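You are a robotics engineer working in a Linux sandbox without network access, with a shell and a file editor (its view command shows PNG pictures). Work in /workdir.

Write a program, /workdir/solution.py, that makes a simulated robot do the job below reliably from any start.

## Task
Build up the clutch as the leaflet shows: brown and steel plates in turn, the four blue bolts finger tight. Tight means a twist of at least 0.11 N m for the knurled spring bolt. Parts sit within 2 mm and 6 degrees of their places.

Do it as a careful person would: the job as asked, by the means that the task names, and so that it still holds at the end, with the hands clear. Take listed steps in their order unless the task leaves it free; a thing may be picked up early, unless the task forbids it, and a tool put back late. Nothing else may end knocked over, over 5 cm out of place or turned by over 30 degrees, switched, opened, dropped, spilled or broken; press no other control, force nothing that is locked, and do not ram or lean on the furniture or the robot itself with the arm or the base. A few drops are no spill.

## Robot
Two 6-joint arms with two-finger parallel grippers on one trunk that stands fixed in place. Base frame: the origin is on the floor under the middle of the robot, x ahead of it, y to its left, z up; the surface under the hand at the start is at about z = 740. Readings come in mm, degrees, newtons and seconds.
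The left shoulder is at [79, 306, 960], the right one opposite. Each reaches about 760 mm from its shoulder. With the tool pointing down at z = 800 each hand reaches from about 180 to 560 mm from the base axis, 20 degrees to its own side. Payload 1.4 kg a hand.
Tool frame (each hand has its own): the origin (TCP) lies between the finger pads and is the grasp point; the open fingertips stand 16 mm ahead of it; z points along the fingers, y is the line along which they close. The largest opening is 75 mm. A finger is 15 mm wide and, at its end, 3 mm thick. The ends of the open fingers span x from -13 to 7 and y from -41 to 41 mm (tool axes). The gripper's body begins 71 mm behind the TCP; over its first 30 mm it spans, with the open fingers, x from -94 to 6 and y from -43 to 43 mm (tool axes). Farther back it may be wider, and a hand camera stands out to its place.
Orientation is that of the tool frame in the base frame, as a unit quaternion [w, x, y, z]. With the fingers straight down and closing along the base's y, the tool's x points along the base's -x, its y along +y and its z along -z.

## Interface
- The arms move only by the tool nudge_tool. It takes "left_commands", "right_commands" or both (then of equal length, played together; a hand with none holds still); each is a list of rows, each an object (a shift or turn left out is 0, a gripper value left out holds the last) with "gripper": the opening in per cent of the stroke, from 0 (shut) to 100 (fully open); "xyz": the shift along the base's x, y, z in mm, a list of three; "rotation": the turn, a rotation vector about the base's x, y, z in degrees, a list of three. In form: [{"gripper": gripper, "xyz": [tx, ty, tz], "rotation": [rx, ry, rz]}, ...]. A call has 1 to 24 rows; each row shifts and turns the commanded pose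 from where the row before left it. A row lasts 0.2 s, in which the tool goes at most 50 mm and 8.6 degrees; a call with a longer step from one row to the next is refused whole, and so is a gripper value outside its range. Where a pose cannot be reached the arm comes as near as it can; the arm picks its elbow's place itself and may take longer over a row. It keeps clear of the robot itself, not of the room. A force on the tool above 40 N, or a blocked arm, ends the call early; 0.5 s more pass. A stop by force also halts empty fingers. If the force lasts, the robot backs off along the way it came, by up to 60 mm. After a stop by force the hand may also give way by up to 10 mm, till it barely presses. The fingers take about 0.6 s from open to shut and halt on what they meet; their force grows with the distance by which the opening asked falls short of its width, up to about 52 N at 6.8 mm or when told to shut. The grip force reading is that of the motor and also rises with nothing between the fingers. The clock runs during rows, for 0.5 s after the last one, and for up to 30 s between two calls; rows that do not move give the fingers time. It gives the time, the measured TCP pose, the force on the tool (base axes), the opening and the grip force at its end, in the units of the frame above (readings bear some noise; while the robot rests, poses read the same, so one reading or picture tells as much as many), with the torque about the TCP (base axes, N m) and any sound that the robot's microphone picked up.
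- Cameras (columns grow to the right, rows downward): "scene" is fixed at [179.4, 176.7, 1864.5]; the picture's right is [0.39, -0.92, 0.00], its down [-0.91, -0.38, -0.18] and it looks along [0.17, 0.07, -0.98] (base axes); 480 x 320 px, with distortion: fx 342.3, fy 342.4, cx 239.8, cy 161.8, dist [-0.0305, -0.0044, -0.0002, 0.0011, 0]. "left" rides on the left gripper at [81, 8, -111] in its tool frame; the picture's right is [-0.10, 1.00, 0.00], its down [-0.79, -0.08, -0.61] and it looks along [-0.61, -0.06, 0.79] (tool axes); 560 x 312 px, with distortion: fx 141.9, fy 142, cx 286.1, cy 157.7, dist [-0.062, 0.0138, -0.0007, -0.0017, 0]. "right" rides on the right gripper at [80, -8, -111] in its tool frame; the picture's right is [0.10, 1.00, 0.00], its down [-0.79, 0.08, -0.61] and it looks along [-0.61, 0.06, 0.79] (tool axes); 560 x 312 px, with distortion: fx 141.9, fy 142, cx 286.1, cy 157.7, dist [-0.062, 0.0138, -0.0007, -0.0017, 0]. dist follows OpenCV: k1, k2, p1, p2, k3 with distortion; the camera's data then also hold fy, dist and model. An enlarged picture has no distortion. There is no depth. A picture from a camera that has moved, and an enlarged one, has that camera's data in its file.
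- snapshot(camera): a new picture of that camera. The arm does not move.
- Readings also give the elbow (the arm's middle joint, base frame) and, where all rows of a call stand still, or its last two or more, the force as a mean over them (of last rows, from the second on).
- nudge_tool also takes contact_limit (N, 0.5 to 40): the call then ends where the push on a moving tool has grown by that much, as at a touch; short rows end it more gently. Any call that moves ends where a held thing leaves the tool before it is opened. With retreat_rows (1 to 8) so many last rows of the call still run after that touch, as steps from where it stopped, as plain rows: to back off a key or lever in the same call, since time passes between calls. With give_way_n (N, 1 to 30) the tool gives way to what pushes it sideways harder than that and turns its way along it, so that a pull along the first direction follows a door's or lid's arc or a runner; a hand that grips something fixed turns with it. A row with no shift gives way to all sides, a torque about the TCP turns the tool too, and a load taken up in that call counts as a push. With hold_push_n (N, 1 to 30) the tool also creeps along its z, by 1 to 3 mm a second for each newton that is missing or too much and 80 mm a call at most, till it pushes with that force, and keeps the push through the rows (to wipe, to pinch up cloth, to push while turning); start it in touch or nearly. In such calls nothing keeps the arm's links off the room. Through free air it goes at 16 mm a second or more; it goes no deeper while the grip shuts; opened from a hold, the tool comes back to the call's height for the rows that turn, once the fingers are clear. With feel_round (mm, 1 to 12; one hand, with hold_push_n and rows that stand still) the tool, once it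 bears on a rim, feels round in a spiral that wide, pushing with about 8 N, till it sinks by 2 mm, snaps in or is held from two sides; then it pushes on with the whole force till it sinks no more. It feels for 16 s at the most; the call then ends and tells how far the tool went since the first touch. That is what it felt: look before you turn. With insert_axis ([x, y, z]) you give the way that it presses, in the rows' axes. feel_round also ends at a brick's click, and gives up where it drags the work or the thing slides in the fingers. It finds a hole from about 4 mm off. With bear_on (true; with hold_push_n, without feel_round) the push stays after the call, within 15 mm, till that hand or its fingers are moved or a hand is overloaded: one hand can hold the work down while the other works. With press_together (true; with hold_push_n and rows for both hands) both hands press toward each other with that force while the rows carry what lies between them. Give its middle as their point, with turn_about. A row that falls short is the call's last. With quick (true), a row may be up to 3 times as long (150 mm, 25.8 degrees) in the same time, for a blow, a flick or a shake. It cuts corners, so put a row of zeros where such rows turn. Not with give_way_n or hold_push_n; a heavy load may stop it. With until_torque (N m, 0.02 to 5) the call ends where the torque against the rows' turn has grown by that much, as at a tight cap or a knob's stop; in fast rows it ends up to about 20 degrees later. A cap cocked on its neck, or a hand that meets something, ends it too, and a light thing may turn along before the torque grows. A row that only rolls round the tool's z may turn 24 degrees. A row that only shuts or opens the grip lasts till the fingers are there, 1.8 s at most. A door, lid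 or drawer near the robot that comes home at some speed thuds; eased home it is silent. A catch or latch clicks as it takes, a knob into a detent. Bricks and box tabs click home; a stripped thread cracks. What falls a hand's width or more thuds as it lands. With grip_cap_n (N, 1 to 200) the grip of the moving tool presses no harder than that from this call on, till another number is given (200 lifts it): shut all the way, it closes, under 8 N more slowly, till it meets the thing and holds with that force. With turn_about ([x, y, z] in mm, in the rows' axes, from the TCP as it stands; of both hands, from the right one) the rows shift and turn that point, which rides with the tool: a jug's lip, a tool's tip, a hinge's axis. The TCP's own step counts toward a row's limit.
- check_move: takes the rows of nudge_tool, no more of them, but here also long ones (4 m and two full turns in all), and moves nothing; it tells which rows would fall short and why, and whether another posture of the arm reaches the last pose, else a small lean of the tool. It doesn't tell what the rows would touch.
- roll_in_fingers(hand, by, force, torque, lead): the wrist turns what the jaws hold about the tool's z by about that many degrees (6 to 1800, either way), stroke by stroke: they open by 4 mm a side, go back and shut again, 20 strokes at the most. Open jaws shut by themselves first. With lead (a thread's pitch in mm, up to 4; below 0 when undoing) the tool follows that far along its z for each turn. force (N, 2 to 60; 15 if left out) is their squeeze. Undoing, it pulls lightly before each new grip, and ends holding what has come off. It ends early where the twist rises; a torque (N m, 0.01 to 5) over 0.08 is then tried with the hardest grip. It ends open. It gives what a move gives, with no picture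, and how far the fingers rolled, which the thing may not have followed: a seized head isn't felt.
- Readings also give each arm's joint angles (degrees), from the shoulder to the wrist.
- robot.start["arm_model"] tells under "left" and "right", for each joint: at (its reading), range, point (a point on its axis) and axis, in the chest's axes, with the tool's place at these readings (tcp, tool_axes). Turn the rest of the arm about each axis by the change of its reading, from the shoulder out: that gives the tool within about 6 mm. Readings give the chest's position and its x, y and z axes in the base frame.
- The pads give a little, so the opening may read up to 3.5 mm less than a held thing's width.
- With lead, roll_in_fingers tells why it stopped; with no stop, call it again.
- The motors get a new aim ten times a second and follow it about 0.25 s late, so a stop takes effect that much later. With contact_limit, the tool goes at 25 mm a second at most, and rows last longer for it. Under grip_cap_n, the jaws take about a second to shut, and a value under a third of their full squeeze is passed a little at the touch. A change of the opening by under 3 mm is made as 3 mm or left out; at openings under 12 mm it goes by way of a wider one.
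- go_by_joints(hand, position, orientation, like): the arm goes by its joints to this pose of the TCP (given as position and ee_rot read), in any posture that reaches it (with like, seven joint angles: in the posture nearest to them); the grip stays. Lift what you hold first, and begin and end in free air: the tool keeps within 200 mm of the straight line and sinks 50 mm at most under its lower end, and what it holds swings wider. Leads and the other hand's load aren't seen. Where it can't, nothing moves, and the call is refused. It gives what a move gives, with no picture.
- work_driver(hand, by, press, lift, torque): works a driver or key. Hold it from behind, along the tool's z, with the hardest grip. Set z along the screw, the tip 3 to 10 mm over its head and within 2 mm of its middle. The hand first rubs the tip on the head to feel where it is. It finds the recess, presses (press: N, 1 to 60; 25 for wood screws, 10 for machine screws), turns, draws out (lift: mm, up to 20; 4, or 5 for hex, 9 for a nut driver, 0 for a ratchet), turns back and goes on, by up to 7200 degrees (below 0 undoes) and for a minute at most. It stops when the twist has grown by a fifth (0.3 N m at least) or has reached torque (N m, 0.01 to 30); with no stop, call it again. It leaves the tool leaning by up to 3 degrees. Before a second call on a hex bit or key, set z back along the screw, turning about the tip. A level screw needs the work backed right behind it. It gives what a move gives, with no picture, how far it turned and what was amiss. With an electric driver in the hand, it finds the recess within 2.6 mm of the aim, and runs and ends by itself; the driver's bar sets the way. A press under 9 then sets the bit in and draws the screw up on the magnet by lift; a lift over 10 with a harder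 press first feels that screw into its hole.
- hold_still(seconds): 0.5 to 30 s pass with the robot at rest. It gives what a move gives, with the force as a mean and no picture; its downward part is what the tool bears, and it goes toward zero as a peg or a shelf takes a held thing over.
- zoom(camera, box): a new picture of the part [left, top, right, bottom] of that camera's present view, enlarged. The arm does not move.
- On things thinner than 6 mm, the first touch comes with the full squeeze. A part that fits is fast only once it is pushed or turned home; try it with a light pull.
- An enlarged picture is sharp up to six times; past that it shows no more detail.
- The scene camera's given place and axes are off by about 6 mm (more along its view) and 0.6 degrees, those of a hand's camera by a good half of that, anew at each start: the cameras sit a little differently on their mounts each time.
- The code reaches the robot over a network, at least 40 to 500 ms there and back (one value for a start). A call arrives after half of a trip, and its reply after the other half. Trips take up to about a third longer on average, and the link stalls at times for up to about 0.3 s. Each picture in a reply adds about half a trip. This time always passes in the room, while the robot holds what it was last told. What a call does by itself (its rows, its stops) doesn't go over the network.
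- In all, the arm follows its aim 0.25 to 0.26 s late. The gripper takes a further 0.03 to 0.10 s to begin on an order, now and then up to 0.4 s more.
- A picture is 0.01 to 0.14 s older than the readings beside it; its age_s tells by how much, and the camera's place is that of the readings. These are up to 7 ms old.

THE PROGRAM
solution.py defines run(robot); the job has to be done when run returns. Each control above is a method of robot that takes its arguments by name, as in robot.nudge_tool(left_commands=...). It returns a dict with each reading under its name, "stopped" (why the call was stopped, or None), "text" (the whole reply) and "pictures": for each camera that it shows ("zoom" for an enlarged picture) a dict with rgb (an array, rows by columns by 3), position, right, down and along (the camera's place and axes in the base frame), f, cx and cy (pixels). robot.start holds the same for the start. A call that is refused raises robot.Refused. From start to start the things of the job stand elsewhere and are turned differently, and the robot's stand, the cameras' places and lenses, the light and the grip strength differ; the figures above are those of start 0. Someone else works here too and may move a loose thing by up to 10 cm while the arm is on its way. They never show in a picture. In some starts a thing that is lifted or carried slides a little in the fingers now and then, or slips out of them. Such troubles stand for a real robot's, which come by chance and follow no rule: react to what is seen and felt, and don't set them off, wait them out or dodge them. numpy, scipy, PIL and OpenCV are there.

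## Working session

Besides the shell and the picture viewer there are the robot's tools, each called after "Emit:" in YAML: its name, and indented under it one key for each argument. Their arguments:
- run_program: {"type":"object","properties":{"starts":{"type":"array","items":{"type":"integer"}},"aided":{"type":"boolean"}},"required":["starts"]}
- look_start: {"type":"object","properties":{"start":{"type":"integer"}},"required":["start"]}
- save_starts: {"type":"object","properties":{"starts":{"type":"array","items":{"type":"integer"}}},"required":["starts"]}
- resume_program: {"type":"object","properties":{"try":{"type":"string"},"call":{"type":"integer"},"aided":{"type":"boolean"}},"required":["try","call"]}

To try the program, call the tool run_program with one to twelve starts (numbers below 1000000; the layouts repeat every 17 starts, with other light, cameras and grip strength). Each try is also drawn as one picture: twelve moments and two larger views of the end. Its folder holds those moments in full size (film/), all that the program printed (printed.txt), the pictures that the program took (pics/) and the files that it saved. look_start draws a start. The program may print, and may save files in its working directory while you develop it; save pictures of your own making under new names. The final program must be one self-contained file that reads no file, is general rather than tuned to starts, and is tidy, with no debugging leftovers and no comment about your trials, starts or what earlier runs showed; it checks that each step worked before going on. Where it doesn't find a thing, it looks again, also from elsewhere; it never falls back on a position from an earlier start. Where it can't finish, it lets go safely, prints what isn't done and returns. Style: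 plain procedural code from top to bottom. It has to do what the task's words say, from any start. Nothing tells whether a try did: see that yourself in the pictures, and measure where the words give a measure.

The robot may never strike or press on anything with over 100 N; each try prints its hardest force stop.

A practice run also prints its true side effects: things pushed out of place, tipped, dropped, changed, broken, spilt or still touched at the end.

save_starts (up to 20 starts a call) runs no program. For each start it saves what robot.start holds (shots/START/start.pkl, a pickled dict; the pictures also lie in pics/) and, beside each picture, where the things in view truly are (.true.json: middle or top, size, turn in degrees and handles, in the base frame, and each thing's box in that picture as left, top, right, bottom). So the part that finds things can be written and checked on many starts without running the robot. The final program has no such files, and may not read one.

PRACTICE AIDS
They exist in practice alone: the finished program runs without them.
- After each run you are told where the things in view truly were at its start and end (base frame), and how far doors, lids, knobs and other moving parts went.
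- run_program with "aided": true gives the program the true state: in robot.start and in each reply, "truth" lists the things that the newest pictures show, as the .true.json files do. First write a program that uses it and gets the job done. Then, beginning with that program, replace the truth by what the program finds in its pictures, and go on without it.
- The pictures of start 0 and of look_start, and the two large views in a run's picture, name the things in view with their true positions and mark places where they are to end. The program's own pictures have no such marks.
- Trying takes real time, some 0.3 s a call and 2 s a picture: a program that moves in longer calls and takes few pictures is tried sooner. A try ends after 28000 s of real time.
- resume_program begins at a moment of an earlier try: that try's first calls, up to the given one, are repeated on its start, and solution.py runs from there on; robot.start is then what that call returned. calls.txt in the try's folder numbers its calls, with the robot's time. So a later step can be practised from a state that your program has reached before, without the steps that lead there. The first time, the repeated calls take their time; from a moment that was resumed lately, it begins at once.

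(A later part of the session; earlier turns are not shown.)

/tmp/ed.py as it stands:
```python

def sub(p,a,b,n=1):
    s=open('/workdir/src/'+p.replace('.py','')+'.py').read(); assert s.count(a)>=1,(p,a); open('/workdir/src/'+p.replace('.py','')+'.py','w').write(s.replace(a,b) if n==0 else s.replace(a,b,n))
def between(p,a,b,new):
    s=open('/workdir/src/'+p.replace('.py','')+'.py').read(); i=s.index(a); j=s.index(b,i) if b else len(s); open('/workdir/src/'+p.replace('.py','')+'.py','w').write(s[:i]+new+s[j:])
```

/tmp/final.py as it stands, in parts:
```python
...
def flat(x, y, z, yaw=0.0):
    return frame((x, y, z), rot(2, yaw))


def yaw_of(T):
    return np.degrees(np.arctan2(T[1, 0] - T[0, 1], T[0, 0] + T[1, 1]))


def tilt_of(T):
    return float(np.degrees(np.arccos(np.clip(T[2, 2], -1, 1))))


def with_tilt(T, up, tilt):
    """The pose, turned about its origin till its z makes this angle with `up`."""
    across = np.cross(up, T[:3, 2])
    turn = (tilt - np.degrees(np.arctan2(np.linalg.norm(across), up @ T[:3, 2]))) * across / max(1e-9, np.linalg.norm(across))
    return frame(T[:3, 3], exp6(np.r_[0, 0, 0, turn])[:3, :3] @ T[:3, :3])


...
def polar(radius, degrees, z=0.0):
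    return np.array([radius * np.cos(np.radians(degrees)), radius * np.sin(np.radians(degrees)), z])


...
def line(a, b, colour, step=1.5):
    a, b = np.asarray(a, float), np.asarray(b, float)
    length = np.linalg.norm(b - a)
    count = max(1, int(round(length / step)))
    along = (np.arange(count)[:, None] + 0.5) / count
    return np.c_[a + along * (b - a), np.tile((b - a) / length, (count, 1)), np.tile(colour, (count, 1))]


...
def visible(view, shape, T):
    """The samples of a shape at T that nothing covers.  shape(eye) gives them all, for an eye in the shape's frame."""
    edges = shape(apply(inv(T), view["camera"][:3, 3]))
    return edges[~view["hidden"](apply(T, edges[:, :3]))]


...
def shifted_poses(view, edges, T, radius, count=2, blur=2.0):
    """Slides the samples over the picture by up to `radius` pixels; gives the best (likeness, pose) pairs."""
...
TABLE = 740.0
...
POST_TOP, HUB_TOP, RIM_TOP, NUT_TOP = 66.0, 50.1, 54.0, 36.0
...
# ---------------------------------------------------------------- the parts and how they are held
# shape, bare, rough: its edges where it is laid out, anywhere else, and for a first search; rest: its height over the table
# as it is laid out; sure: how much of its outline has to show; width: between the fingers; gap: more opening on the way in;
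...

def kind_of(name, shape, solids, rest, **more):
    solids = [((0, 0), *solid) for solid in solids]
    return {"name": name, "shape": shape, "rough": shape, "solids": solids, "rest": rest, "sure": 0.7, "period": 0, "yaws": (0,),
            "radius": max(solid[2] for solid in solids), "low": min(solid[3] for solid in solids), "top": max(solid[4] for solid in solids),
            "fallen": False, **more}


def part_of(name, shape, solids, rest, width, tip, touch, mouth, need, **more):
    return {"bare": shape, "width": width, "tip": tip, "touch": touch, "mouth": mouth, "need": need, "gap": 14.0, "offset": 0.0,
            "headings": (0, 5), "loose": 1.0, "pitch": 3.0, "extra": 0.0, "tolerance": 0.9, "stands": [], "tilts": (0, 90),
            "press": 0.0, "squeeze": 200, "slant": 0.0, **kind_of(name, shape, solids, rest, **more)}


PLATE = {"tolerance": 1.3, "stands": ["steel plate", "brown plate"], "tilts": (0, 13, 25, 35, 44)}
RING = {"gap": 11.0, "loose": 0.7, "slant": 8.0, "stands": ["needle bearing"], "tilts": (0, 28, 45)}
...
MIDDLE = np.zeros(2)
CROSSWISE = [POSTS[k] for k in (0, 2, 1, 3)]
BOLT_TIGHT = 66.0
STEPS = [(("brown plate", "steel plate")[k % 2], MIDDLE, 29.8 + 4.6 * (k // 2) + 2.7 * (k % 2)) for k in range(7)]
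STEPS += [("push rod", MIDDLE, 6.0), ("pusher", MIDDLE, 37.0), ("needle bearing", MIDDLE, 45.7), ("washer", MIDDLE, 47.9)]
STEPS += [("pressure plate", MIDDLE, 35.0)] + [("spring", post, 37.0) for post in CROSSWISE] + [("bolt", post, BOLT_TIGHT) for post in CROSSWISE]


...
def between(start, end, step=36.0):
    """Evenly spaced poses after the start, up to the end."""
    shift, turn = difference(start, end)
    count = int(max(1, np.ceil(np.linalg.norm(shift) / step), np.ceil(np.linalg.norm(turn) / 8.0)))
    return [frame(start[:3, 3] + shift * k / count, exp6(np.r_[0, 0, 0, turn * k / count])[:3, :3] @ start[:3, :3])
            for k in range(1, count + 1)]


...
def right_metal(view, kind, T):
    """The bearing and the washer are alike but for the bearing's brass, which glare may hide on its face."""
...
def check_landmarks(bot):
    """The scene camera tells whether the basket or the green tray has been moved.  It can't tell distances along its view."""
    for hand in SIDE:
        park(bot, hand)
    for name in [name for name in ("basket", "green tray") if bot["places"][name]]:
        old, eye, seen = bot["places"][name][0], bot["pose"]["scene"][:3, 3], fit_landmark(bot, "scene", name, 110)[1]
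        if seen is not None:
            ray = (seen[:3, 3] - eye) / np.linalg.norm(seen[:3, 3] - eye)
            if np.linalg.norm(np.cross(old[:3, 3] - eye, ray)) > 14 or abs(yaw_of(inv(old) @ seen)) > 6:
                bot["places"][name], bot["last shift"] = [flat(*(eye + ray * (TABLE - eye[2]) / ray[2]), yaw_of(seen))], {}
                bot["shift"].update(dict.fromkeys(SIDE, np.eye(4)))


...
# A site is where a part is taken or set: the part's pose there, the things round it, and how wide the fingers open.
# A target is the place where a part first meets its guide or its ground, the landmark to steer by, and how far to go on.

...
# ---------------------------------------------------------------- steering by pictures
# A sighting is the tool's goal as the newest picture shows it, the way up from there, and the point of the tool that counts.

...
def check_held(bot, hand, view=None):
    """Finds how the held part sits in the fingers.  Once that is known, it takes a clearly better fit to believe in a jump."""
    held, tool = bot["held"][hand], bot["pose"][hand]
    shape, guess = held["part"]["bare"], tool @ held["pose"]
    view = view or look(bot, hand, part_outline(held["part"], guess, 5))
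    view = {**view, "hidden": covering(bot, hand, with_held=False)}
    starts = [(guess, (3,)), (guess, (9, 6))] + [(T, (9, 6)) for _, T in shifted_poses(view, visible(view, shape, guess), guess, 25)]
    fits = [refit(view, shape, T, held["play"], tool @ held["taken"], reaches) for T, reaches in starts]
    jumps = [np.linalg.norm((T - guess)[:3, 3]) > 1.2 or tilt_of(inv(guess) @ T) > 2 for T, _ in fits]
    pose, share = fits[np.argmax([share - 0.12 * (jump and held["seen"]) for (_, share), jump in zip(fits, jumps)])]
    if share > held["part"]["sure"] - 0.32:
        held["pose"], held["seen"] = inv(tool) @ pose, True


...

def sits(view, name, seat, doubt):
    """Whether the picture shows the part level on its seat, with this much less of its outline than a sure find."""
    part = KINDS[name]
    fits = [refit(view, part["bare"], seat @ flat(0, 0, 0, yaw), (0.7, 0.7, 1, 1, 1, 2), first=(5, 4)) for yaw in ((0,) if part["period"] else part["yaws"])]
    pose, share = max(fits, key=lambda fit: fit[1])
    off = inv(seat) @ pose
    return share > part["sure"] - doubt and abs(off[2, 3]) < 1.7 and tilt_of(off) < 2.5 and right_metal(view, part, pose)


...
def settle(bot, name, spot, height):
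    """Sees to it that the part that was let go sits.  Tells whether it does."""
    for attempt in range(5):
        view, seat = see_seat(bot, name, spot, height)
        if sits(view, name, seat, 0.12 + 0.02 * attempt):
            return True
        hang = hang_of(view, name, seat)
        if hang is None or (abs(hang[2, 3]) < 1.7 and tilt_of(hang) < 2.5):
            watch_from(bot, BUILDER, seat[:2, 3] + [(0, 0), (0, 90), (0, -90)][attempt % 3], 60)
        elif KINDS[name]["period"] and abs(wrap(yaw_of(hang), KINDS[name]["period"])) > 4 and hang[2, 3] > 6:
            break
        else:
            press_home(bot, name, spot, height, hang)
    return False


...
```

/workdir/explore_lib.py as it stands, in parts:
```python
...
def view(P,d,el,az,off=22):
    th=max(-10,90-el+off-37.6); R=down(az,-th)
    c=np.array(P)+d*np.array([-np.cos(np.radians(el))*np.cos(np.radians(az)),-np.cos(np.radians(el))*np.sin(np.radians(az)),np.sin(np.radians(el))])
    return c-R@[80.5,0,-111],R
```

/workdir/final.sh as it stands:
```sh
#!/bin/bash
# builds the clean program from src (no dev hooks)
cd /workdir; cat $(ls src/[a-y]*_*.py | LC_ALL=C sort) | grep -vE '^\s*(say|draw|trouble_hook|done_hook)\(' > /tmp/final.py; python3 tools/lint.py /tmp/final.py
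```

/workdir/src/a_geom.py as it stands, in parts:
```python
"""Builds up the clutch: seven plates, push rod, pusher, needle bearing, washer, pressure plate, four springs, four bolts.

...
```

```bash
cd /workdir && python3 - <<'E'
exec(open('/tmp/ed.py').read())
sub('a_geom','''    turn = (tilt - np.degrees(np.arctan2(np.linalg.norm(across), up @ T[:3, 2]))) * across / max(1e-9, np.linalg.norm(across))''',
'''    sine = np.linalg.norm(across)
    turn = (tilt - np.degrees(np.arctan2(sine, up @ T[:3, 2]))) * across / max(1e-9, sine)''')
sub('a_geom','''"""Builds up the clutch: seven plates, push rod, pusher, needle bearing, washer, pressure plate, four springs, four bolts.''','''"""Builds up the clutch: seven plates, push rod, pusher, bearing, washer, pressure plate, four springs and four bolts.''')
sub('d_shapes','''STEPS += [("pressure plate", MIDDLE, 35.0)] + [("spring", post, 37.0) for post in CROSSWISE] + [("bolt", post, BOLT_TIGHT) for post in CROSSWISE]''',
'''STEPS += [("pressure plate", MIDDLE, 35.0)]
STEPS += [("spring", post, 37.0) for post in CROSSWISE] + [("bolt", post, BOLT_TIGHT) for post in CROSSWISE]''')
sub('g_find','''bot["places"][name], bot["last shift"] = [flat(*(eye + ray * (TABLE - eye[2]) / ray[2]), yaw_of(seen))], {}''',
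'''bot["places"][name] = [flat(*(eye + ray * (TABLE - eye[2]) / ray[2]), yaw_of(seen))]
                bot["last shift"] = {}''')
sub('h_handle','''starts = [(guess, (3,)), (guess, (9, 6))] + [(T, (9, 6)) for _, T in shifted_poses(view, visible(view, shape, guess), guess, 25)]''',
'''starts = [(guess, (3,)), (guess, (9, 6))]
    starts += [(T, (9, 6)) for _, T in shifted_poses(view, visible(view, shape, guess), guess, 25)]''')
sub('ha_seat','''    return share > part["sure"] - doubt and abs(off[2, 3]) < 1.7 and tilt_of(off) < 2.5 and right_metal(view, part, pose)''',
'''    return share > part["sure"] - doubt and on_seat(off) and right_metal(view, part, pose)''')
sub('ha_seat','''(abs(hang[2, 3]) < 1.7 and tilt_of(hang) < 2.5)''','on_seat(hang)')
sub('ha_seat','def sits(view,','''def on_seat(off):
    """Whether a pose, given in its seat's frame, is level and at the seat's height."""
    return abs(off[2, 3]) < 1.7 and tilt_of(off) < 2.5


def sits(view,''')
between('d_shapes','# shape, bare, rough:','\ndef kind_of','''#   shape, bare, rough  its edges where it is laid out, anywhere else, and for a first search
#   solids              the tubes that it is made of: inner and outer radius, lower and upper end
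#   rest                its height over the table as it is laid out
#   sure                how much of its outline has to show
#   yaws, tilts         the turns that a search tries, and how it may lie after a fall
#   width, gap          its width between the fingers, and how much wider they open on the way in
#   offset, tip, touch  the grip's distance from the axis, and the heights of the fingertips and of the pads' contact
#   headings, period    the hand's turns against the part (first, step), and the period of its turn in the basket
#   loose, pitch        how far it may shift and pivot as it is gripped
#   mouth, need, extra  its height where it first meets its guide, how far below that it is surely guided, and how much
#                       farther it is lowered
#   tolerance, slant    the miss and the tilt that its guide forgives
#   stands              the parts on whose places it can be set down
''')
sub('h_handle','''# A target is the place where a part first meets its guide or its ground, the landmark to steer by, and how far to go on.''',
'''# A target is where a part first meets its guide or its ground, the landmark to steer by, and how far to go on.''')
sub('h_handle','''# A sighting is the tool's goal as the newest picture shows it, the way up from there, and the point of the tool that counts.''',
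'''# A sighting is the tool's goal as the newest picture shows it, the way up from there, and the tool's point that counts.''')
E
python3 tools/wrap.py w src/[a-y]*_*.py; ./final.sh; awk 'length>120 {print NR": "$0}' /tmp/final.py; sed -n 1,720p /tmp/final.py | sed -n 95,720p
```

```text
unused globals []
unused local brown_shape {'eye'}
unused local rough_brown_shape {'eye'}
unused local steel_shape {'eye'}
longest line 120 lines 2361
BLUE = np.array([-0.7, -0.3, 1.0])
NOT_GREEN = np.array([0.6, -1.0, 0.4])
BROWN = np.array([1.0, -1.4, 0.3])
GREEN = -NOT_GREEN
WARM = np.array([1.0, -0.2, -0.1])
BRASS = np.array([1.0, -0.8, -0.2])
PALE = np.array([0.0, 0.0, 1.0])
ANY = np.zeros(3)


def arc(radius, z, colour, centre=(0, 0), start=0.0, end=360.0, step=1.5):
    """Samples of a level arc; the colour is higher inside it."""
    count = max(2, int(np.radians(end - start) * radius / step))
    a = np.radians(start + (np.arange(count) + 0.5) / count * (end - start))
    c, s, zero = np.cos(a), np.sin(a), np.zeros(count)
    return np.c_[centre[0] + radius * c, centre[1] + radius * s, zero + z, -s, c, zero, np.tile(colour, (count, 1))]


def line(a, b, colour, step=1.5):
    a, b = np.asarray(a, float), np.asarray(b, float)
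    length = np.linalg.norm(b - a)
    count = max(1, int(round(length / step)))
    along = (np.arange(count)[:, None] + 0.5) / count
    return np.c_[a + along * (b - a), np.tile((b - a) / length, (count, 1)), np.tile(colour, (count, 1))]


def repeated(edges, count, first=0.0):
    """The samples, repeated evenly round the z axis."""
    turns = [rot(2, first + 360.0 * i / count).T for i in range(count)]
    return np.vstack([np.c_[edges[:, :3] @ R, edges[:, 3:6] @ R, edges[:, 6:]] for R in turns])


def bearing_of(eye, centre=(0, 0)):
    return np.degrees(np.arctan2(eye[1] - centre[1], eye[0] - centre[0]))


def flanks(radius, low, high, colour, eye, centre=(0, 0), step=1.0):
    """The two outline edges of an upright cylinder seen from the eye; the colour is higher inside."""
    middle = np.array([centre[0], centre[1], 0.0])
    half = np.degrees(np.arccos(min(1.0, radius / max(1e-6, np.hypot(*(eye[:2] - middle[:2]))))))
    a = bearing_of(eye, centre)
    return np.vstack([line(middle + polar(radius, a + half, low), middle + polar(radius, a + half, high), colour, step),
                      line(middle + polar(radius, a - half, high), middle + polar(radius, a - half, low),
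                           colour, step)])


def near_arc(radius, z, colour, eye, centre=(0, 0), half=70.0, step=1.0):
    a = bearing_of(eye, centre)
    return arc(radius, z, colour, centre, a - half, a + half, step)


def far_arc(radius, z, colour, eye, centre=(0, 0), half=90.0, step=1.0):
    a = bearing_of(eye, centre) + 180
    return arc(radius, z, colour, centre, a - half, a + half, step)


def behind_tube(points, eye, outer, low, high, inner=0.0, centre=(0, 0)):
    """Which points are hidden from the eye by an upright tube or cylinder."""
    ray = eye - points
    start = points[:, :2] - centre
    rise = np.where(np.abs(ray[:, 2]) < 1e-6, 1e-6, ray[:, 2])
    t0, t1 = (low - points[:, 2]) / rise, (high - points[:, 2]) / rise
    first = np.maximum(np.minimum(t0, t1), 1.2 / np.linalg.norm(ray, axis=1))
    last = np.minimum(np.maximum(t0, t1), 1.0)
    nearest = np.clip(-(start * ray[:, :2]).sum(1) / np.maximum((ray[:, :2] ** 2).sum(1), 1e-9), first, last)
    least, at_first, at_last = [np.linalg.norm(start + t[:, None] * ray[:, :2], axis=1) for t in (nearest, first, last)]
    return (first < last) & (least < outer) & (np.maximum(at_first, at_last) > inner)


def behind_solids(points, eye, solids):
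    """Which points are hidden from the eye by upright tubes, each (centre, inner, outer, low, high)."""
    covered = np.zeros(len(points), bool)
    for centre, inner, outer, low, high in solids:
        covered |= behind_tube(points, eye, outer + 0.5, low, high, inner - 0.5, centre)
    return covered


# A view is an undistorted picture: its image, focal length, centre, the camera's pose, and a test for covered points.

def softened(rgb):
    return cv2.GaussianBlur(np.asarray(rgb, np.float32), (0, 0), 0.7)


def project(view, points):
    seen = apply(inv(view["camera"]), points)
    return seen[..., :2] / np.maximum(seen[..., 2:], 1.0) * view["f"] + view["centre"]


def ray_of(view, pixel):
    ray = view["camera"][:3, :3] @ np.r_[(pixel - view["centre"]) / view["f"], 1.0]
    return ray / np.linalg.norm(ray)


def sample(image, pixels):
    shape = pixels.shape[:-1]
    grid = pixels.reshape(shape[0], -1, 2).astype(np.float32)
    return cv2.remap(image, grid, None, cv2.INTER_LINEAR, borderMode=cv2.BORDER_REPLICATE).reshape(*shape, -1)


def in_picture(view, pixels, margin=3):
    height, width = view["image"].shape[:2]
    return (pixels > margin).all(-1) & (pixels[..., 0] < width - 1 - margin) & (pixels[..., 1] < height - 1 - margin)


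def close_up(view, point, half, detail):
    """What lies within `half` mm of a point, as a camera turned toward it would show it with `detail` mm to a pixel."""
    toward = apply(inv(view["camera"]), point)
    distance = np.linalg.norm(toward)
    R = Rotation.align_vectors([toward], [[0, 0, 1]])[0].as_matrix()
    size, fine = int(2 * half / detail), int(np.ceil(0.8 * detail * view["f"] / toward[2].clip(0.3 * distance)))
    lenses = [np.array([[f, 0, u], [0, f, v], [0, 0, 1]]) for f, (u, v) in
              ((view["f"], view["centre"]), (fine * distance / detail, [(size * fine - 1) / 2] * 2))]
    image = cv2.warpPerspective(view["image"], lenses[0] @ R @ np.linalg.inv(lenses[1]), (size * fine,) * 2,
                                flags=cv2.INTER_LINEAR | cv2.WARP_INVERSE_MAP, borderMode=cv2.BORDER_REPLICATE)
    return {"image": softened(cv2.resize(image, (size, size), interpolation=cv2.INTER_AREA)), "f": distance / detail,
            "centre": np.full(2, (size - 1) / 2), "camera": view["camera"] @ frame(R=R), "hidden": view["hidden"],
            "slopes": {}}


def visible(view, shape, T):
    """The samples of a shape at T that nothing covers.  shape(eye) gives them all, for an eye in the shape's frame."""
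    edges = shape(apply(inv(T), view["camera"][:3, 3]))
    return edges[~view["hidden"](apply(T, edges[:, :3]))]


def edges_in_view(view, T, edges):
    """The samples that fall into the picture, with their pixels and normals."""
    points = apply(T, edges[:, :3])
    pixels, depth = project(view, points), apply(inv(view["camera"]), points)[:, 2]
    tangent = project(view, points + 0.1 * edges[:, 3:6] @ T[:3, :3].T) - pixels
    length = np.linalg.norm(tangent, axis=1)
    keep = in_picture(view, pixels) & (depth > 20) & (length * depth > 0.02 * view["f"])
    tangent = tangent[keep] / length[keep, None]
    return edges[keep], pixels[keep], np.c_[tangent[:, 1], -tangent[:, 0]]


def match_edges(view, pixels, normals, colours, reach):
    """For each sample, the offset along its normal to the best edge within reach, and that edge's strength."""
    steps = np.arange(-np.ceil(reach) - 2, np.ceil(reach) + 3)
    along = np.c_[-normals[:, 1], normals[:, 0]]
    where = pixels[:, None] + steps[None, :, None] * normals[:, None]
    profile = sum(sample(view["image"], where + k * along[:, None]) for k in (-1.2, 0.0, 1.2)) / 3
    slope = (profile[:, 2:] - profile[:, :-2]) / 2
    signed = np.abs(colours).sum(1) > 0
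    response = np.where(signed[:, None], (slope * colours[:, None]).sum(2), np.linalg.norm(slope, axis=2) / 1.7)
    before, at, after = response[:, :-2], response[:, 1:-1], response[:, 2:]
    strength = at / (profile[:, 2:-2].mean(2) + 25)
    peak = (at >= before) & (at > after) & (strength > 0.008)
    rating = np.where(peak, np.sqrt(np.maximum(strength, 0)) * np.exp(-0.5 * (steps[2:-2] / (0.75 * reach)) ** 2), 0)
    rows, best = np.arange(len(pixels)), rating.argmax(1)
    b, m, a = before[rows, best], at[rows, best], after[rows, best]
    offset = steps[2:-2][best] + np.clip(0.5 * (b - a) / np.minimum(b - 2 * m + a, -1e-6), -0.5, 0.5)
    return offset, np.where(rating[rows, best] > 0, strength[rows, best], 0.0)


def fit_edges(view, edges, T, spread, reaches, expected):
    """Moves the pose T till the samples lie on the picture's edges, looking less far (in pixels) in each round.
    It is drawn toward `expected`, with `spread` as its standard deviations or its information matrix.
    Gives the pose and the share of samples that met an edge."""
    prior = np.diag(1.0 / np.asarray(spread, float) ** 2) if np.ndim(spread) == 1 else spread
    for reach in reaches:
        shown, pixels, normals = edges_in_view(view, T, edges)
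        if len(shown) < 25:
            return T, 0.0
        offset, strength = match_edges(view, pixels, normals, shown[:, 6:], reach)
        seen = inv(view["camera"]) @ T
        points = apply(seen, shown[:, :3])
        pull = (np.c_[normals,
                      -(normals * points[:, :2]).sum(1) / points[:, 2]] * view["f"] / points[:, 2:]) @ seen[:3, :3]
        rows = np.c_[pull, np.radians(np.cross(shown[:, :3], pull))]
        drift, step = log6(inv(expected) @ T), np.zeros(6)
        for width in (1.2 * reach, 0.8 * reach, max(1.2, 0.5 * reach)):
            weight = np.minimum(strength / 0.03, 1.0) * np.maximum(0, 1 - ((offset - rows @ step) / width) ** 2) ** 2
            weight /= max(1.0, 0.5 * reach) ** 2
            step = np.linalg.solve(rows.T @ (rows * weight[:, None]) + prior,
                                   rows.T @ (weight * offset) - prior @ drift)
        T = T @ exp6(step)
    return T, float(((strength > 0)
                     & (np.abs(offset - rows @ step) < np.maximum(1.0, 0.22 * view["f"] / points[:, 2]))).mean())


def resting(T, shift, tilt, turn):
    """Information matrix of a part that rests at T, from how far it may shift, tilt, and turn on its floor."""
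    across = np.cross(T[2, :3], [0, 0, 1])
    tipping = np.outer(across, across) / (across @ across) if np.linalg.norm(across) > 0.3 else np.diag([1.0, 1.0, 0.0])
    return block_diag(np.eye(3) / shift ** 2, tipping / tilt ** 2 + (np.eye(3) - tipping) / turn ** 2)


def slope_maps(view, colour, blur):
    """Softened and evened gradients of one colour weighting, kept with the view."""
    key = (tuple(colour), blur)
    if key not in view["slopes"]:
        weights = colour if colour.any() else LIGHT
        plain = cv2.GaussianBlur(view["image"] @ weights.astype(np.float32), (0, 0), blur)
        level = cv2.GaussianBlur(view["image"] @ LIGHT.astype(np.float32), (0, 0), 2 * blur) + 25
        gx, gy = [cv2.Sobel(plain, cv2.CV_32F, *d, scale=blur / 8) / level for d in ((1, 0), (0, 1))]
        size = np.hypot(gx, gy) + 0.03
        view["slopes"][key] = (gx / size, gy / size)
    return view["slopes"][key]


def shifted_poses(view, edges, T, radius, count=2, blur=2.0):
    """Slides the samples over the picture by up to `radius` pixels; gives the best (likeness, pose) pairs."""
    edges, pixels, normals = edges_in_view(view, T, edges)
    if len(edges) < 25:
        return []
    chosen = np.linspace(0, len(edges) - 1, min(len(edges), 220)).astype(int)
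    step = max(1, int(round(blur)))
    radius = int(radius) // step * step
    likeness = np.zeros((2 * radius // step + 1,) * 2, np.float32)
    padded = {}
    for (u, v), (nx, ny), colour in zip(np.round(pixels[chosen]).astype(int), normals[chosen].tolist(),
                                        map(tuple, edges[chosen, 6:])):
        if colour not in padded:
            padded[colour] = [np.pad(g, radius) for g in slope_maps(view, np.array(colour), blur)]
        gx, gy = [g[v:v + 2 * radius + 1:step, u:u + 2 * radius + 1:step] for g in padded[colour]]
        response = gx * nx + gy * ny
        likeness += response * np.abs(response) if any(colour) else 0.6 * response ** 2
    peaks = np.argwhere(likeness >= cv2.dilate(likeness, np.ones((5, 5), np.uint8)))
    middle, eye = apply(T, edges[:, :3].mean(0)), view["camera"][:3, 3]
    poses = []
    for row, column in peaks[np.argsort(-likeness[tuple(peaks.T)])[:count]]:
        ray = ray_of(view, project(view, middle) + np.array([column, row]) * step - radius)
        poses.append((float(likeness[row, column]) / len(chosen),
                      frame(eye + ray * np.linalg.norm(middle - eye) - middle) @ T))
    return poses


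def refit(view, shape, guess, spread, expected=None, first=(12, 9, 6, 5)):
    """The shape's pose near the guess, and the share of its outline that was seen there."""
    T, expected = guess, guess if expected is None else expected
    for reaches in (first, (4, 3, 2, 2)):
        T, share = fit_edges(view, visible(view, shape, T), T, spread, reaches, expected)
    return T, share


def search(view, shape, guess, spread, radius, yaws=(0,), enough=1.0, expected=None, deep=True):
    """Like refit, for a shape that may be up to `radius` mm off the guess, also in depth, and turned by any of the
    yaws."""
    best, wide = refit(view, shape, guess, spread, expected), radius > 12
    for again in range(1 + wide):
        if best[1] >= enough:
            break
        start = best[0] if again else guess
        sight = start[:3, 3] - view["camera"][:3, 3]
        distance = np.linalg.norm(sight)
        found = []
        for yaw in yaws:
            for farther in range(-10 - 10 * wide, 11 + 10 * wide, 10) if deep and distance < 400 else (0,):
                T = frame(sight / distance * farther) @ start @ flat(0, 0, 0, yaw)
                found += shifted_poses(view, visible(view, shape, T), T, min(150, radius * view["f"] / distance))
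        for _, T in sorted(found, key=lambda pair: -pair[0])[:4]:
            if best[1] < enough:
                best = max(best, refit(view, shape, T, spread, expected, (9, 6, 5) if wide else (6, 5)),
                           key=lambda fit: fit[1])
    return best


# ---------------------------------------------------------------- the arm's kinematics

SIDE = {"left": 1.0, "right": -1.0}
BUILDER, HELPER = "left", "right"
OTHER = {BUILDER: HELPER, HELPER: BUILDER}
TCP = np.array([44.1, 0.0, 166.5])
FOREARM = np.hypot(245.0, 60.0)


def shoulder(hand):
    return np.array([60.0, 300.0 * SIDE[hand], 960.4])


def distance_from(hand, T):
    return np.linalg.norm(T[:2, 3] - shoulder(hand)[:2])


def forward(hand, q):
    s = SIDE[hand]
    R = rot(2, -s * q[0])
    p = shoulder(hand) + R @ [20.0, 0, 0]
    for angle, link in zip(q[1:4], ([0, 0, 264.0], [-60.0, 0, 245.0], [0, 0, 74.2])):
        R = R @ rot(1, angle)
        p = p + R @ link
    R = R @ rot(0, -s * (q[4] - 90)) @ rot(2, -s * q[5])
    return frame(p + R @ TCP, R)


def inverse(hand, T):
    """Joint angles for a tool pose, or None beyond the arm's length."""
    s = SIDE[hand]
    wrist = T[:3, 3] - T[:3, :3] @ TCP - shoulder(hand)
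    heading = np.degrees(np.arctan2(wrist[1], wrist[0]))
    R = rot(2, -heading) @ T[:3, :3]
    pitch = np.degrees(np.arctan2(R[0, 2], R[2, 2])) % 360
    sideways = np.degrees(np.arcsin(np.clip(-R[1, 2], -1, 1)))
    roll = np.degrees(np.arctan2(R[1, 0], R[1, 1]))
    x, _, z = rot(2, -heading) @ wrist - rot(1, pitch) @ [0, 0, 74.2] - [20.0, 0, 0]
    cosine = (x * x + z * z - 264.0 ** 2 - FOREARM ** 2) / (2 * 264.0 * FOREARM)
    if abs(cosine) > 1:
        return None
< truncated lines 305-356 >
...lids in it, and of the parts on top, each a shape and its pose."""
    edges = np.vstack([BASKET_RIM, BASKET_HUB] + [post_top(eye, centre) for centre in POSTS]
                      + [placed(shape, T, eye) for shape, T in tops])
    return edges[~behind_solids(edges[:, :3], eye, solids)]


def brown_shape(eye):
    return BROWN_PLATE


def rough_brown_shape(eye):
    return np.vstack([arc(59.6, 3, BROWN, step=3), arc(47.3, 3, -BROWN, step=3)])


def steel_shape(eye):
    return STEEL_PLATE


def red_shape(eye):
    edges = np.vstack([far_arc(58, 20, RED, eye, half=95, step=2), near_arc(58, 20, LIGHT, eye, half=70, step=2),
                       repeated(arc(9.38, 20, -LIGHT, (27, 0)), 4, 45)])
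    edges = edges[~behind_tube(edges[:, :3], eye, 13, 20, 35)]
    return np.vstack([edges, arc(6.66, 33.8, -LIGHT, step=1), near_arc(11.9, 33.8, LIGHT, eye),
                      far_arc(11.9, 33.8, ANY, eye), flanks(11.9, 21, 33, ANY, eye)])


def rod_shape(eye):
    return np.vstack([arc(3.12, 36, LIGHT, step=0.5), flanks(4.0, 1.5, 34, ANY, eye, step=0.7),
                      near_arc(4.0, 0.9, ANY, eye, step=0.4)])


def standing_rod_shape(eye):
    return np.vstack([arc(3.12, 36, LIGHT, step=0.5), flanks(4.0, 16, 34, NOT_GREEN, eye, step=0.7),
                      near_arc(7.71, 13.6, LIGHT, eye), flanks(7.84, 1, 11, -LIGHT, eye),
                      near_arc(7.84, 0.25, -LIGHT, eye, half=80)])


def pusher_shape(eye, against=ANY):
    flange = np.vstack([far_arc(12.77, 8.91, against, eye), near_arc(12.77, 6.34, against, eye, half=85),
                        near_arc(12.57, 8.91, LIGHT, eye, half=60)])
    foot = np.vstack([near_arc(8.39, 0.17, against, eye, half=85, step=0.7),
                      flanks(8.39, 0.8, 5, against, eye, step=0.7)])
    return np.vstack([flange[~behind_tube(flange[:, :3], eye, 6.8, 9, 21.5)],
                      foot[~behind_tube(foot[:, :3], eye, 13.6, 6.4, 9.2)],
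                      near_arc(4.31, 20.97, LIGHT, eye, half=110, step=0.7), near_arc(5.72, 19.4, LIGHT, eye, step=0.7),
                      flanks(5.72, 10, 18.5, -LIGHT, eye, step=0.7),
                      near_arc(5.72, 8.94, -LIGHT, eye, half=80, step=0.7)])


def standing_pusher_shape(eye):
    return pusher_shape(eye, NOT_GREEN)


def ring_shape(eye, top, on_tray):
    """A small flat ring.  From low down only its face stands out, without the chamfers."""
    if eye[2] < 0.55 * np.hypot(*eye[:2]):
        face = [arc(12.62, top, WARM, step=1), near_arc(6.7, top, -WARM, eye, half=90)]
        return np.vstack(face + [flanks(13, 0.3, top - 0.3, NOT_GREEN, eye, step=0.12)] * on_tray)
    if on_tray:
        return np.vstack([far_arc(12.97, top - 0.2, NOT_GREEN, eye), near_arc(12.97, 0.3, NOT_GREEN, eye, half=85),
                          near_arc(6.35, top - 0.2, -NOT_GREEN, eye, half=85)])
    return np.vstack([far_arc(12.77, top + 0.1, WARM, eye), near_arc(12.77, top - 0.2, WARM, eye, half=85),
                      near_arc(6.45, top, -WARM, eye, half=85)])


def bearing_shape(eye):
    return ring_shape(eye, 2.0, False)


def lying_bearing_shape(eye):
    """From low down its bright chamfer makes the face look too wide, so the wall and the foot count most."""
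    if eye[2] >= 0.55 * np.hypot(*eye[:2]):
        return bearing_shape(eye)
    return np.vstack([near_arc(12.7, 1.9, WARM, eye, half=60, step=1.5), far_arc(12.9, 2.0, WARM, eye, half=88),
                      near_arc(12.9, 0.1, BRASS, eye, half=88), near_arc(6.6, 2.0, -WARM, eye, half=60, step=1.5),
                      flanks(13, 0.3, 1.8, BRASS, eye, step=0.06)])


def washer_shape(eye):
    return ring_shape(eye, 1.5, False)


def lying_washer_shape(eye):
    return ring_shape(eye, 1.5, True)


def spring_shape(eye, lying=False):
    """Both edges of the lit side of the wire, where no nearer coil covers them."""
    turns = np.arange(0.5, 252) / 36
    angle = 2 * np.pi * turns
    wire = np.c_[7.21 * np.cos(angle), 7.21 * np.sin(angle), np.interp(turns, [0, 1, 6, 7], [1.73, 4.27, 27.32, 29.6])]
    tangent = np.c_[-np.sin(angle), np.cos(angle), np.full(len(angle), 0.09)]
    distance = np.linalg.norm(wire - eye, axis=1)
    sight = (wire - eye) / distance[:, None]
    across = np.cross(sight, tangent)
    size = np.linalg.norm(across, axis=1)
    nearer_coil = (np.abs(angle[:, None] - angle) > 1.2) & (distance < distance[:, None])
    edges = []
    for side in (1, -1):
        outward = side * across / size[:, None]
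        beside = wire + outward - eye
        beside /= np.linalg.norm(beside, axis=1)[:, None]
        gap = np.sqrt(np.maximum(0, 1 - (beside @ sight.T) ** 2)) * distance
        clear = ~((gap < 1.4) & nearer_coil).any(1) & (size > 0.5)
        edge = wire + (0.8 if lying else 0.63 + 0.46 * outward[:, 2:] - 0.25 * outward[:, 2:] ** 2) * outward
        edges.append(np.c_[edge, side * tangent, np.tile(PALE if lying else LIGHT, (len(wire), 1))][clear])
    return np.vstack(edges)


def bolt_shape(eye):
    return np.vstack([near_arc(8.89, 10.8, LIGHT, eye, half=80), far_arc(9.19, 10.8, BLUE, eye, half=60),
                      near_arc(9.83, -0.1, BLUE, eye, half=80), flanks(9.83, 1.5, 9.5, BLUE, eye, step=0.7)])


def turned_shape(eye, solids, colours):
    """The outline of a part made of coaxial cylinders, seen from any side.  Edges in front of the part itself take any
    contrast."""
    edges = []
    for (_, _, radius, low, high), colour in zip(solids, colours):
        near = np.degrees(np.arccos(radius / max(radius, np.hypot(*eye[:2]))))
        edges.append(flanks(radius, low + 0.8, high - 0.8, colour, eye))
        for z, outward in ((low, -1), (high, 1)):
            side = np.sign(eye[2] - z)
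            rim, half = (far_arc, 180 - near) if side == outward else (near_arc, near)
            edges.append(rim(radius - 0.3, z - 0.2 * outward, side * colour, eye, half=half, step=radius / 12))
    edges = np.vstack(edges)
    cores = [(centre, 0, radius - 1.3, low + 0.4, high - 0.4) for centre, _, radius, low, high in solids]
    edges[behind_solids(edges[:, :3], 2 * edges[:, :3] - eye, cores), 6:] = ANY
    return edges[~behind_solids(edges[:, :3], eye, cores)]


def tray_outline(half_length, half_width, low, high, colour, eye):
    """A tray with rounded corners: its foot on the sides that face the eye, its rim on the others."""
    sides = []
    for k, (a, b) in enumerate([(half_length, half_width), (half_width, half_length)] * 2):
        side = np.vstack([line([a, 12.8 - b, 0], [a, b - 12.8, 0], colour, 2.0),
                          arc(12.8, 0, colour, (a - 12.8, b - 12.8), 0, 90, 2.0)])
        sides.append(moved(side, flat(0, 0, 0, 90 * k)))
    edges = np.vstack(sides)
    edges[:, 2] = np.where(((eye - edges[:, :3])[:, :2] * np.c_[edges[:, 4], -edges[:, 3]]).sum(1) > 0, low, high)
    return edges


def green_tray_shape(eye):
    return tray_outline(69.8, 109.6, 2.07, 11.13, GREEN, eye)


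def near_tray_shape(eye):
    """Faint colour weights keep the shading inside the tray from counting as its outline."""
    return tray_outline(69.8, 109.6, 2.07, 11.13, 0.35 * GREEN, eye)


FINGER_END = 16.0
FINGER_DEPTHS = [-71.0, -28.0, -12.0, 0.0, 16.0]
FINGER_THICKNESS = [26.0, 13.8, 7.3, 5.4, 2.4]
FINGER_BACK = [-70.0, -38.0, -26.0, -16.0, -5.5]
FINGER_FRONT = 6.5


def finger_shape(opening):
    """Outline of the open fingers as their own camera sees it, in the tool frame."""
    y = opening / 2
    one = np.vstack([line((6.3, y + 0.8, 16), (6.3, y + 1.6, 16), LIGHT, 0.12),
                     line((6.92, y + 2.56, 14.5), (6.46, y + 5.4, 0), LIGHT, 0.9),
                     line((6.85, y + 7.34, -12), (7.06, y + 13.84, -28), LIGHT, 1.0),
                     line((-27.3, y, -14), (-18.5, y, 0), LIGHT, 1.4)])
    return np.vstack([one, one * [1, -1, 1, -1, 1, -1, 1, 1, 1]])


def in_fingers(points, opening, margin=0.0):
    """Which points of the tool frame lie inside a finger."""
    x, beyond, z = points[..., 0], np.abs(points[..., 1]) - opening / 2, points[..., 2]
    return ((z < FINGER_END + margin) & (beyond > -margin)
            & (beyond < np.interp(z, FINGER_DEPTHS, FINGER_THICKNESS) + margin) & (x < FINGER_FRONT + margin)
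            & (x > np.interp(z, FINGER_DEPTHS, FINGER_BACK) - margin))


# ---------------------------------------------------------------- the parts and how they are held
#   shape, bare, rough  its edges where it is laid out, anywhere else, and for a first search
#   solids              the tubes that it is made of: inner and outer radius, lower and upper end
#   rest                its height over the table as it is laid out
#   sure                how much of its outline has to show
#   yaws, tilts         the turns that a search tries, and how it may lie after a fall
#   width, gap          its width between the fingers, and how much wider they open on the way in
#   offset, tip, touch  the grip's distance from the axis, and the heights of the fingertips and of the pads' contact
#   headings, period    the hand's turns against the part (first, step), and the period of its turn in the basket
#   loose, pitch        how far it may shift and pivot as it is gripped
#   mouth, need, extra  its height where it first meets its guide, how far below that it is surely guided, and how much
#                       farther it is lowered
#   tolerance, slant    the miss and the tilt that its guide forgives
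#   stands              the parts on whose places it can be set down

def kind_of(name, shape, solids, rest, **more):
    solids = [((0, 0), *solid) for solid in solids]
    return {"name": name, "shape": shape, "rough": shape, "solids": solids, "rest": rest, "sure": 0.7, "period": 0,
            "yaws": (0,), "radius": max(solid[2] for solid in solids), "low": min(solid[3] for solid in solids),
            "top": max(solid[4] for solid in solids), "fallen": False, **more}


def part_of(name, shape, solids, rest, width, tip, touch, mouth, need, **more):
    return {"bare": shape, "width": width, "tip": tip, "touch": touch, "mouth": mouth, "need": need, "gap": 14.0,
            "offset": 0.0, "headings": (0, 5), "loose": 1.0, "pitch": 3.0, "extra": 0.0, "tolerance": 0.9, "stands": [],
            "tilts": (0, 90), "press": 0.0, "squeeze": 200, "slant": 0.0, **kind_of(name, shape, solids, rest, **more)}


PLATE = {"tolerance": 1.3, "stands": ["steel plate", "brown plate"], "tilts": (0, 13, 25, 35, 44)}
RING = {"gap": 11.0, "loose": 0.7, "slant": 8.0, "stands": ["needle bearing"], "tilts": (0, 28, 45)}
KINDS = {kind["name"]: kind
         for kind in [kind_of("basket", basket_shape, [(0, 80, 0, 13), (0, 66, 13, 66)], 0.0, period=90,
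                              yaws=range(0, 90, 6)),
                      kind_of("green tray", green_tray_shape, [(0, 126, 0, 12)], 0.0, period=180,
                              yaws=range(-18, 19, 6), sure=0.6),
                      part_of("brown plate", brown_shape, [(47.5, 60, 0, 3)], 11.0, 17.5, -1.5, 1.5, 54.0, -1.0,
                              radius=65, offset=56.25, headings=(0, 45), period=45, yaws=range(0, 45, 5),
                              rough=rough_brown_shape, **PLATE),
                      part_of("steel plate", steel_shape, [(45, 59, 0, 2)], 11.0, 13.1, -1.8, 1.0, 52.0, -3.0,
                              offset=52.4, headings=(15, 30), period=30, yaws=range(0, 30, 5), **PLATE),
                      part_of("push rod", standing_rod_shape, [(0, 4, 0, 36)], 4.0, 8.0, 20.0, 28.0, NUT_TOP, 4.0,
                              loose=0.3, extra=3.0, bare=rod_shape),
                      part_of("pusher", standing_pusher_shape,
                              [(0, 8.4, 0, 6.3), (0, 12.8, 6.3, 8.9), (0, 5.7, 8.9, 21)], 4.0, 11.5, 11.5, 16.0, 42.0,
                              2.5, gap=24.0, loose=0.6, extra=2.0, bare=pusher_shape, sure=0.75, stands=["pusher"],
                              tilts=(0, 55, 123, 180)),
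                      part_of("needle bearing", lying_bearing_shape, [(6.4, 12.8, 0, 2.2)], 11.0, 25.6, -2.8, 1.0, 57.5,
                              3.0, extra=3.0, sure=0.86, brass=True, bare=bearing_shape, rough=bearing_shape, **RING),
                      part_of("washer", lying_washer_shape, [(6.4, 12.8, 0, 1.5)], 11.0, 25.6, -2.8, 0.7, 57.5, 3.0,
                              extra=2.0, sure=0.88, brass=False, bare=washer_shape, rough=washer_shape, **RING),
                      part_of("pressure plate", red_shape, [(0, 58, 12, 20), (0, 38, 0, 12), (0, 12, 20, 33.8)], 4.0,
                              23.8, 23.0, 28.5, POST_TOP, 25.0, gap=16.0, period=90, yaws=range(0, 90, 10), extra=3.0,
                              stands=PLATE["stands"], tilts=(0, 14, 27)),
                      part_of("spring", spring_shape, [(0, 8.3, 0, 30.5)], 2.0, 16.5, 18.0, 25.0, POST_TOP, 13.0,
                              yaws=range(0, 360, 60), loose=0.6, sure=0.66, stands=["pusher"]),
                      part_of("bolt", bolt_shape, [(0, 3, -13, 0), (0, 9.9, 0, 10.8)], 18.4, 19.7, 1.5, 6.0, 79.0, 3.2,
                              loose=0.5, pitch=1.0, tilts=(0, 90, 180)), ]}
SMALL_PARTS = ["push rod", "pusher", "needle bearing", "washer", "spring", "bolt"]
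REVERSIBLE = ["push rod", "spring"]
SOCKET_TOPS = {"push rod": 18.0, "needle bearing": 11.0, "washer": 11.0, "bolt": 18.4}

# The leaflet's steps: the part, its spot in the basket and its height there.  Springs and bolts go in crosswise.
MIDDLE = np.zeros(2)
CROSSWISE = [POSTS[k] for k in (0, 2, 1, 3)]
BOLT_TIGHT = 66.0
STEPS = [(("brown plate", "steel plate")[k % 2], MIDDLE, 29.8 + 4.6 * (k // 2) + 2.7 * (k % 2)) for k in range(7)]
STEPS += [("push rod", MIDDLE, 6.0), ("pusher", MIDDLE, 37.0), ("needle bearing", MIDDLE, 45.7),
          ("washer", MIDDLE, 47.9)]
STEPS += [("pressure plate", MIDDLE, 35.0)]
STEPS += [("spring", post, 37.0) for post in CROSSWISE] + [("bolt", post, BOLT_TIGHT) for post in CROSSWISE]


# ---------------------------------------------------------------- moving the arms
# Poses are in the frame of the readings.  That frame is off by millimetres and degrees, so each goal
# comes from a fresh picture and each move is made relative to where the hand reads now.

SIDE_STEP = np.array([0.9, 0.0, -0.8, 0.8, 1.5, 2.0])
REVERSAL = np.array([0.0, -0.8, 0.0, 1.0, 0.0, 0.0])
JOINT_LOW = np.array([-140.0, -80.0, 36.0, -82.0, 10.0, -110.0])
JOINT_HIGH = np.array([165.0, 110.0, 168.0, 82.0, 170.0, 110.0])
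STROKE = 75.0
STILL = {"xyz": [0, 0, 0]}
CARRY_HEIGHT = TABLE + 100.0


def camera_pose(picture):
    axes = np.array([picture["right"], picture["down"], picture["along"]], float).T
    return frame(picture["position"], Rotation.from_matrix(axes).as_matrix())


def take_reading(bot, reply):
    bot["reply"] = reply
    for hand in SIDE:
        w, x, y, z = reply[hand + "_ee_rot"]
        bot["pose"][hand] = frame(reply[hand + "_position"], Rotation.from_quat([x, y, z, w]).as_matrix())
        bot["opening"][hand] = reply[hand + "_opening"]


def connect(robot):
```

```bash
cd /workdir && python3 - <<'E'
exec(open('/tmp/ed.py').read())
between('d_shapes','KINDS = {kind["name"]: kind','SMALL_PARTS = ','''KINDS = {kind["name"]: kind for kind in [
    kind_of("basket", basket_shape, [(0, 80, 0, 13), (0, 66, 13, 66)], rest=0.0, period=90, yaws=range(0, 90, 6)),
    kind_of("green tray", green_tray_shape, [(0, 126, 0, 12)], rest=0.0, period=180, yaws=range(-18, 19, 6), sure=0.6),
    part_of("brown plate", brown_shape, [(47.5, 60, 0, 3)],
            rest=11.0, width=17.5, tip=-1.5, touch=1.5, mouth=54.0, need=-1.0, radius=65, offset=56.25,
            headings=(0, 45), period=45, yaws=range(0, 45, 5), rough=rough_brown_shape, **PLATE),
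    part_of("steel plate", steel_shape, [(45, 59, 0, 2)],
            rest=11.0, width=13.1, tip=-1.8, touch=1.0, mouth=52.0, need=-3.0, offset=52.4,
            headings=(15, 30), period=30, yaws=range(0, 30, 5), **PLATE),
    part_of("push rod", standing_rod_shape, [(0, 4, 0, 36)],
            rest=4.0, width=8.0, tip=20.0, touch=28.0, mouth=NUT_TOP, need=4.0, extra=3.0, loose=0.3, bare=rod_shape),
    part_of("pusher", standing_pusher_shape, [(0, 8.4, 0, 6.3), (0, 12.8, 6.3, 8.9), (0, 5.7, 8.9, 21)],
            rest=4.0, width=11.5, tip=11.5, touch=16.0, mouth=42.0, need=2.5, extra=2.0, gap=24.0, loose=0.6,
            bare=pusher_shape, sure=0.75, stands=["pusher"], tilts=(0, 55, 123, 180)),
    part_of("needle bearing", lying_bearing_shape, [(6.4, 12.8, 0, 2.2)],
            rest=11.0, width=25.6, tip=-2.8, touch=1.0, mouth=57.5, need=3.0, extra=3.0,
            sure=0.86, brass=True, bare=bearing_shape, rough=bearing_shape, **RING),
    part_of("washer", lying_washer_shape, [(6.4, 12.8, 0, 1.5)],
            rest=11.0, width=25.6, tip=-2.8, touch=0.7, mouth=57.5, need=3.0, extra=2.0,
            sure=0.88, brass=False, bare=washer_shape, rough=washer_shape, **RING),
    part_of("pressure plate", red_shape, [(0, 58, 12, 20), (0, 38, 0, 12), (0, 12, 20, 33.8)],
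            rest=4.0, width=23.8, tip=23.0, touch=28.5, mouth=POST_TOP, need=25.0, extra=3.0, gap=16.0,
            period=90, yaws=range(0, 90, 10), stands=PLATE["stands"], tilts=(0, 14, 27)),
    part_of("spring", spring_shape, [(0, 8.3, 0, 30.5)],
            rest=2.0, width=16.5, tip=18.0, touch=25.0, mouth=POST_TOP, need=13.0, loose=0.6,
            yaws=range(0, 360, 60), sure=0.66, stands=["pusher"]),
    part_of("bolt", bolt_shape, [(0, 3, -13, 0), (0, 9.9, 0, 10.8)],
            rest=18.4, width=19.7, tip=1.5, touch=6.0, mouth=79.0, need=3.2, loose=0.5, pitch=1.0, tilts=(0, 90, 180)),
]}
''')
between('d_shapes','STEPS += [("push rod"','STEPS += [("spring"','''STEPS += [("push rod", MIDDLE, 6.0), ("pusher", MIDDLE, 37.0), ("needle bearing", MIDDLE, 45.7),
          ("washer", MIDDLE, 47.9), ("pressure plate", MIDDLE, 35.0)]
''')
between('b_edges','        pull = (np.c_[normals,','        rows = np.c_[pull','''        outward = (normals * points[:, :2]).sum(1) / points[:, 2]
        pull = (np.c_[normals, -outward] * view["f"] / points[:, 2:]) @ seen[:3, :3]
''')
between('b_edges','    return T, float(((strength > 0)','\n\ndef resting','''    close = np.abs(offset - rows @ step) < np.maximum(1.0, 0.22 * view["f"] / points[:, 2])
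    return T, float(((strength > 0) & close).mean())
''')
between('b_edges','    return np.vstack([line(middle + polar(radius, a + half, low)','\n\ndef near_arc','''    return np.vstack([line(middle + polar(radius, side, start), middle + polar(radius, side, end), colour, step)
                      for side, start, end in ((a + half, low, high), (a - half, high, low))])
''')
between('b_edges','    """Like refit, for','    best, wide =','''    """Like refit, for a shape that may be `radius` mm off the guess, also in depth, and turned by any of the yaws."""
''')
between('d_shapes','    """The outline of a part made of coaxial','    edges = []','''    """The outline of coaxial cylinders, seen from any side.  Edges in front of the part itself take any contrast."""
''')
E
./final.sh; cat $(ls old/src_C0/[a-y]*_*.py | LC_ALL=C sort) | grep -vE '^\s*(say|draw|trouble_hook|done_hook)\(' > /tmp/final0.py; python3 - <<'E'
import numpy as np
A={};B={}; exec(open('/tmp/final0.py').read(),A); exec(open('/tmp/final.py').read(),B)
for n in A['KINDS']:
    a,b=A['KINDS'][n],B['KINDS'][n]; assert a.keys()==b.keys()
    for k in a:
        if callable(a[k]):
            for eye in ([100.,30,90],[20.,-130,40]): assert np.allclose(a[k](np.array(eye)),b[k](np.array(eye))),(n,k)
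        else: assert a[k]==b[k],(n,k)
assert repr(A['STEPS'])==repr(B['STEPS']); print('same')
E
sed -n 720,1330p /tmp/final.py | grep -n -B2 -A1 -E '^ {44,}\S' | cut -c1-130 | head -150
```

```text
unused globals []
unused local brown_shape {'eye'}
unused local rough_brown_shape {'eye'}
unused local steel_shape {'eye'}
longest line 120 lines 2359
same
368-        if alone and count < wanted(bot,
369-                                    name) and (margin > 0
370:                                               or (name == sought and margin > -0.2 and not count and not ruled_out)):
371-            things.append((name, pose))
--
408-    else:
409-        shape, points = near_tray_shape, apply(guess,
410:                                               [[x * (70 + radius), y * (110 + radius), 6] for x in (-1, 0, 1)
411:                                                for y in (-1, 0, 1)])
412-    view = look(bot, camera, np.vstack([points, more]))
```

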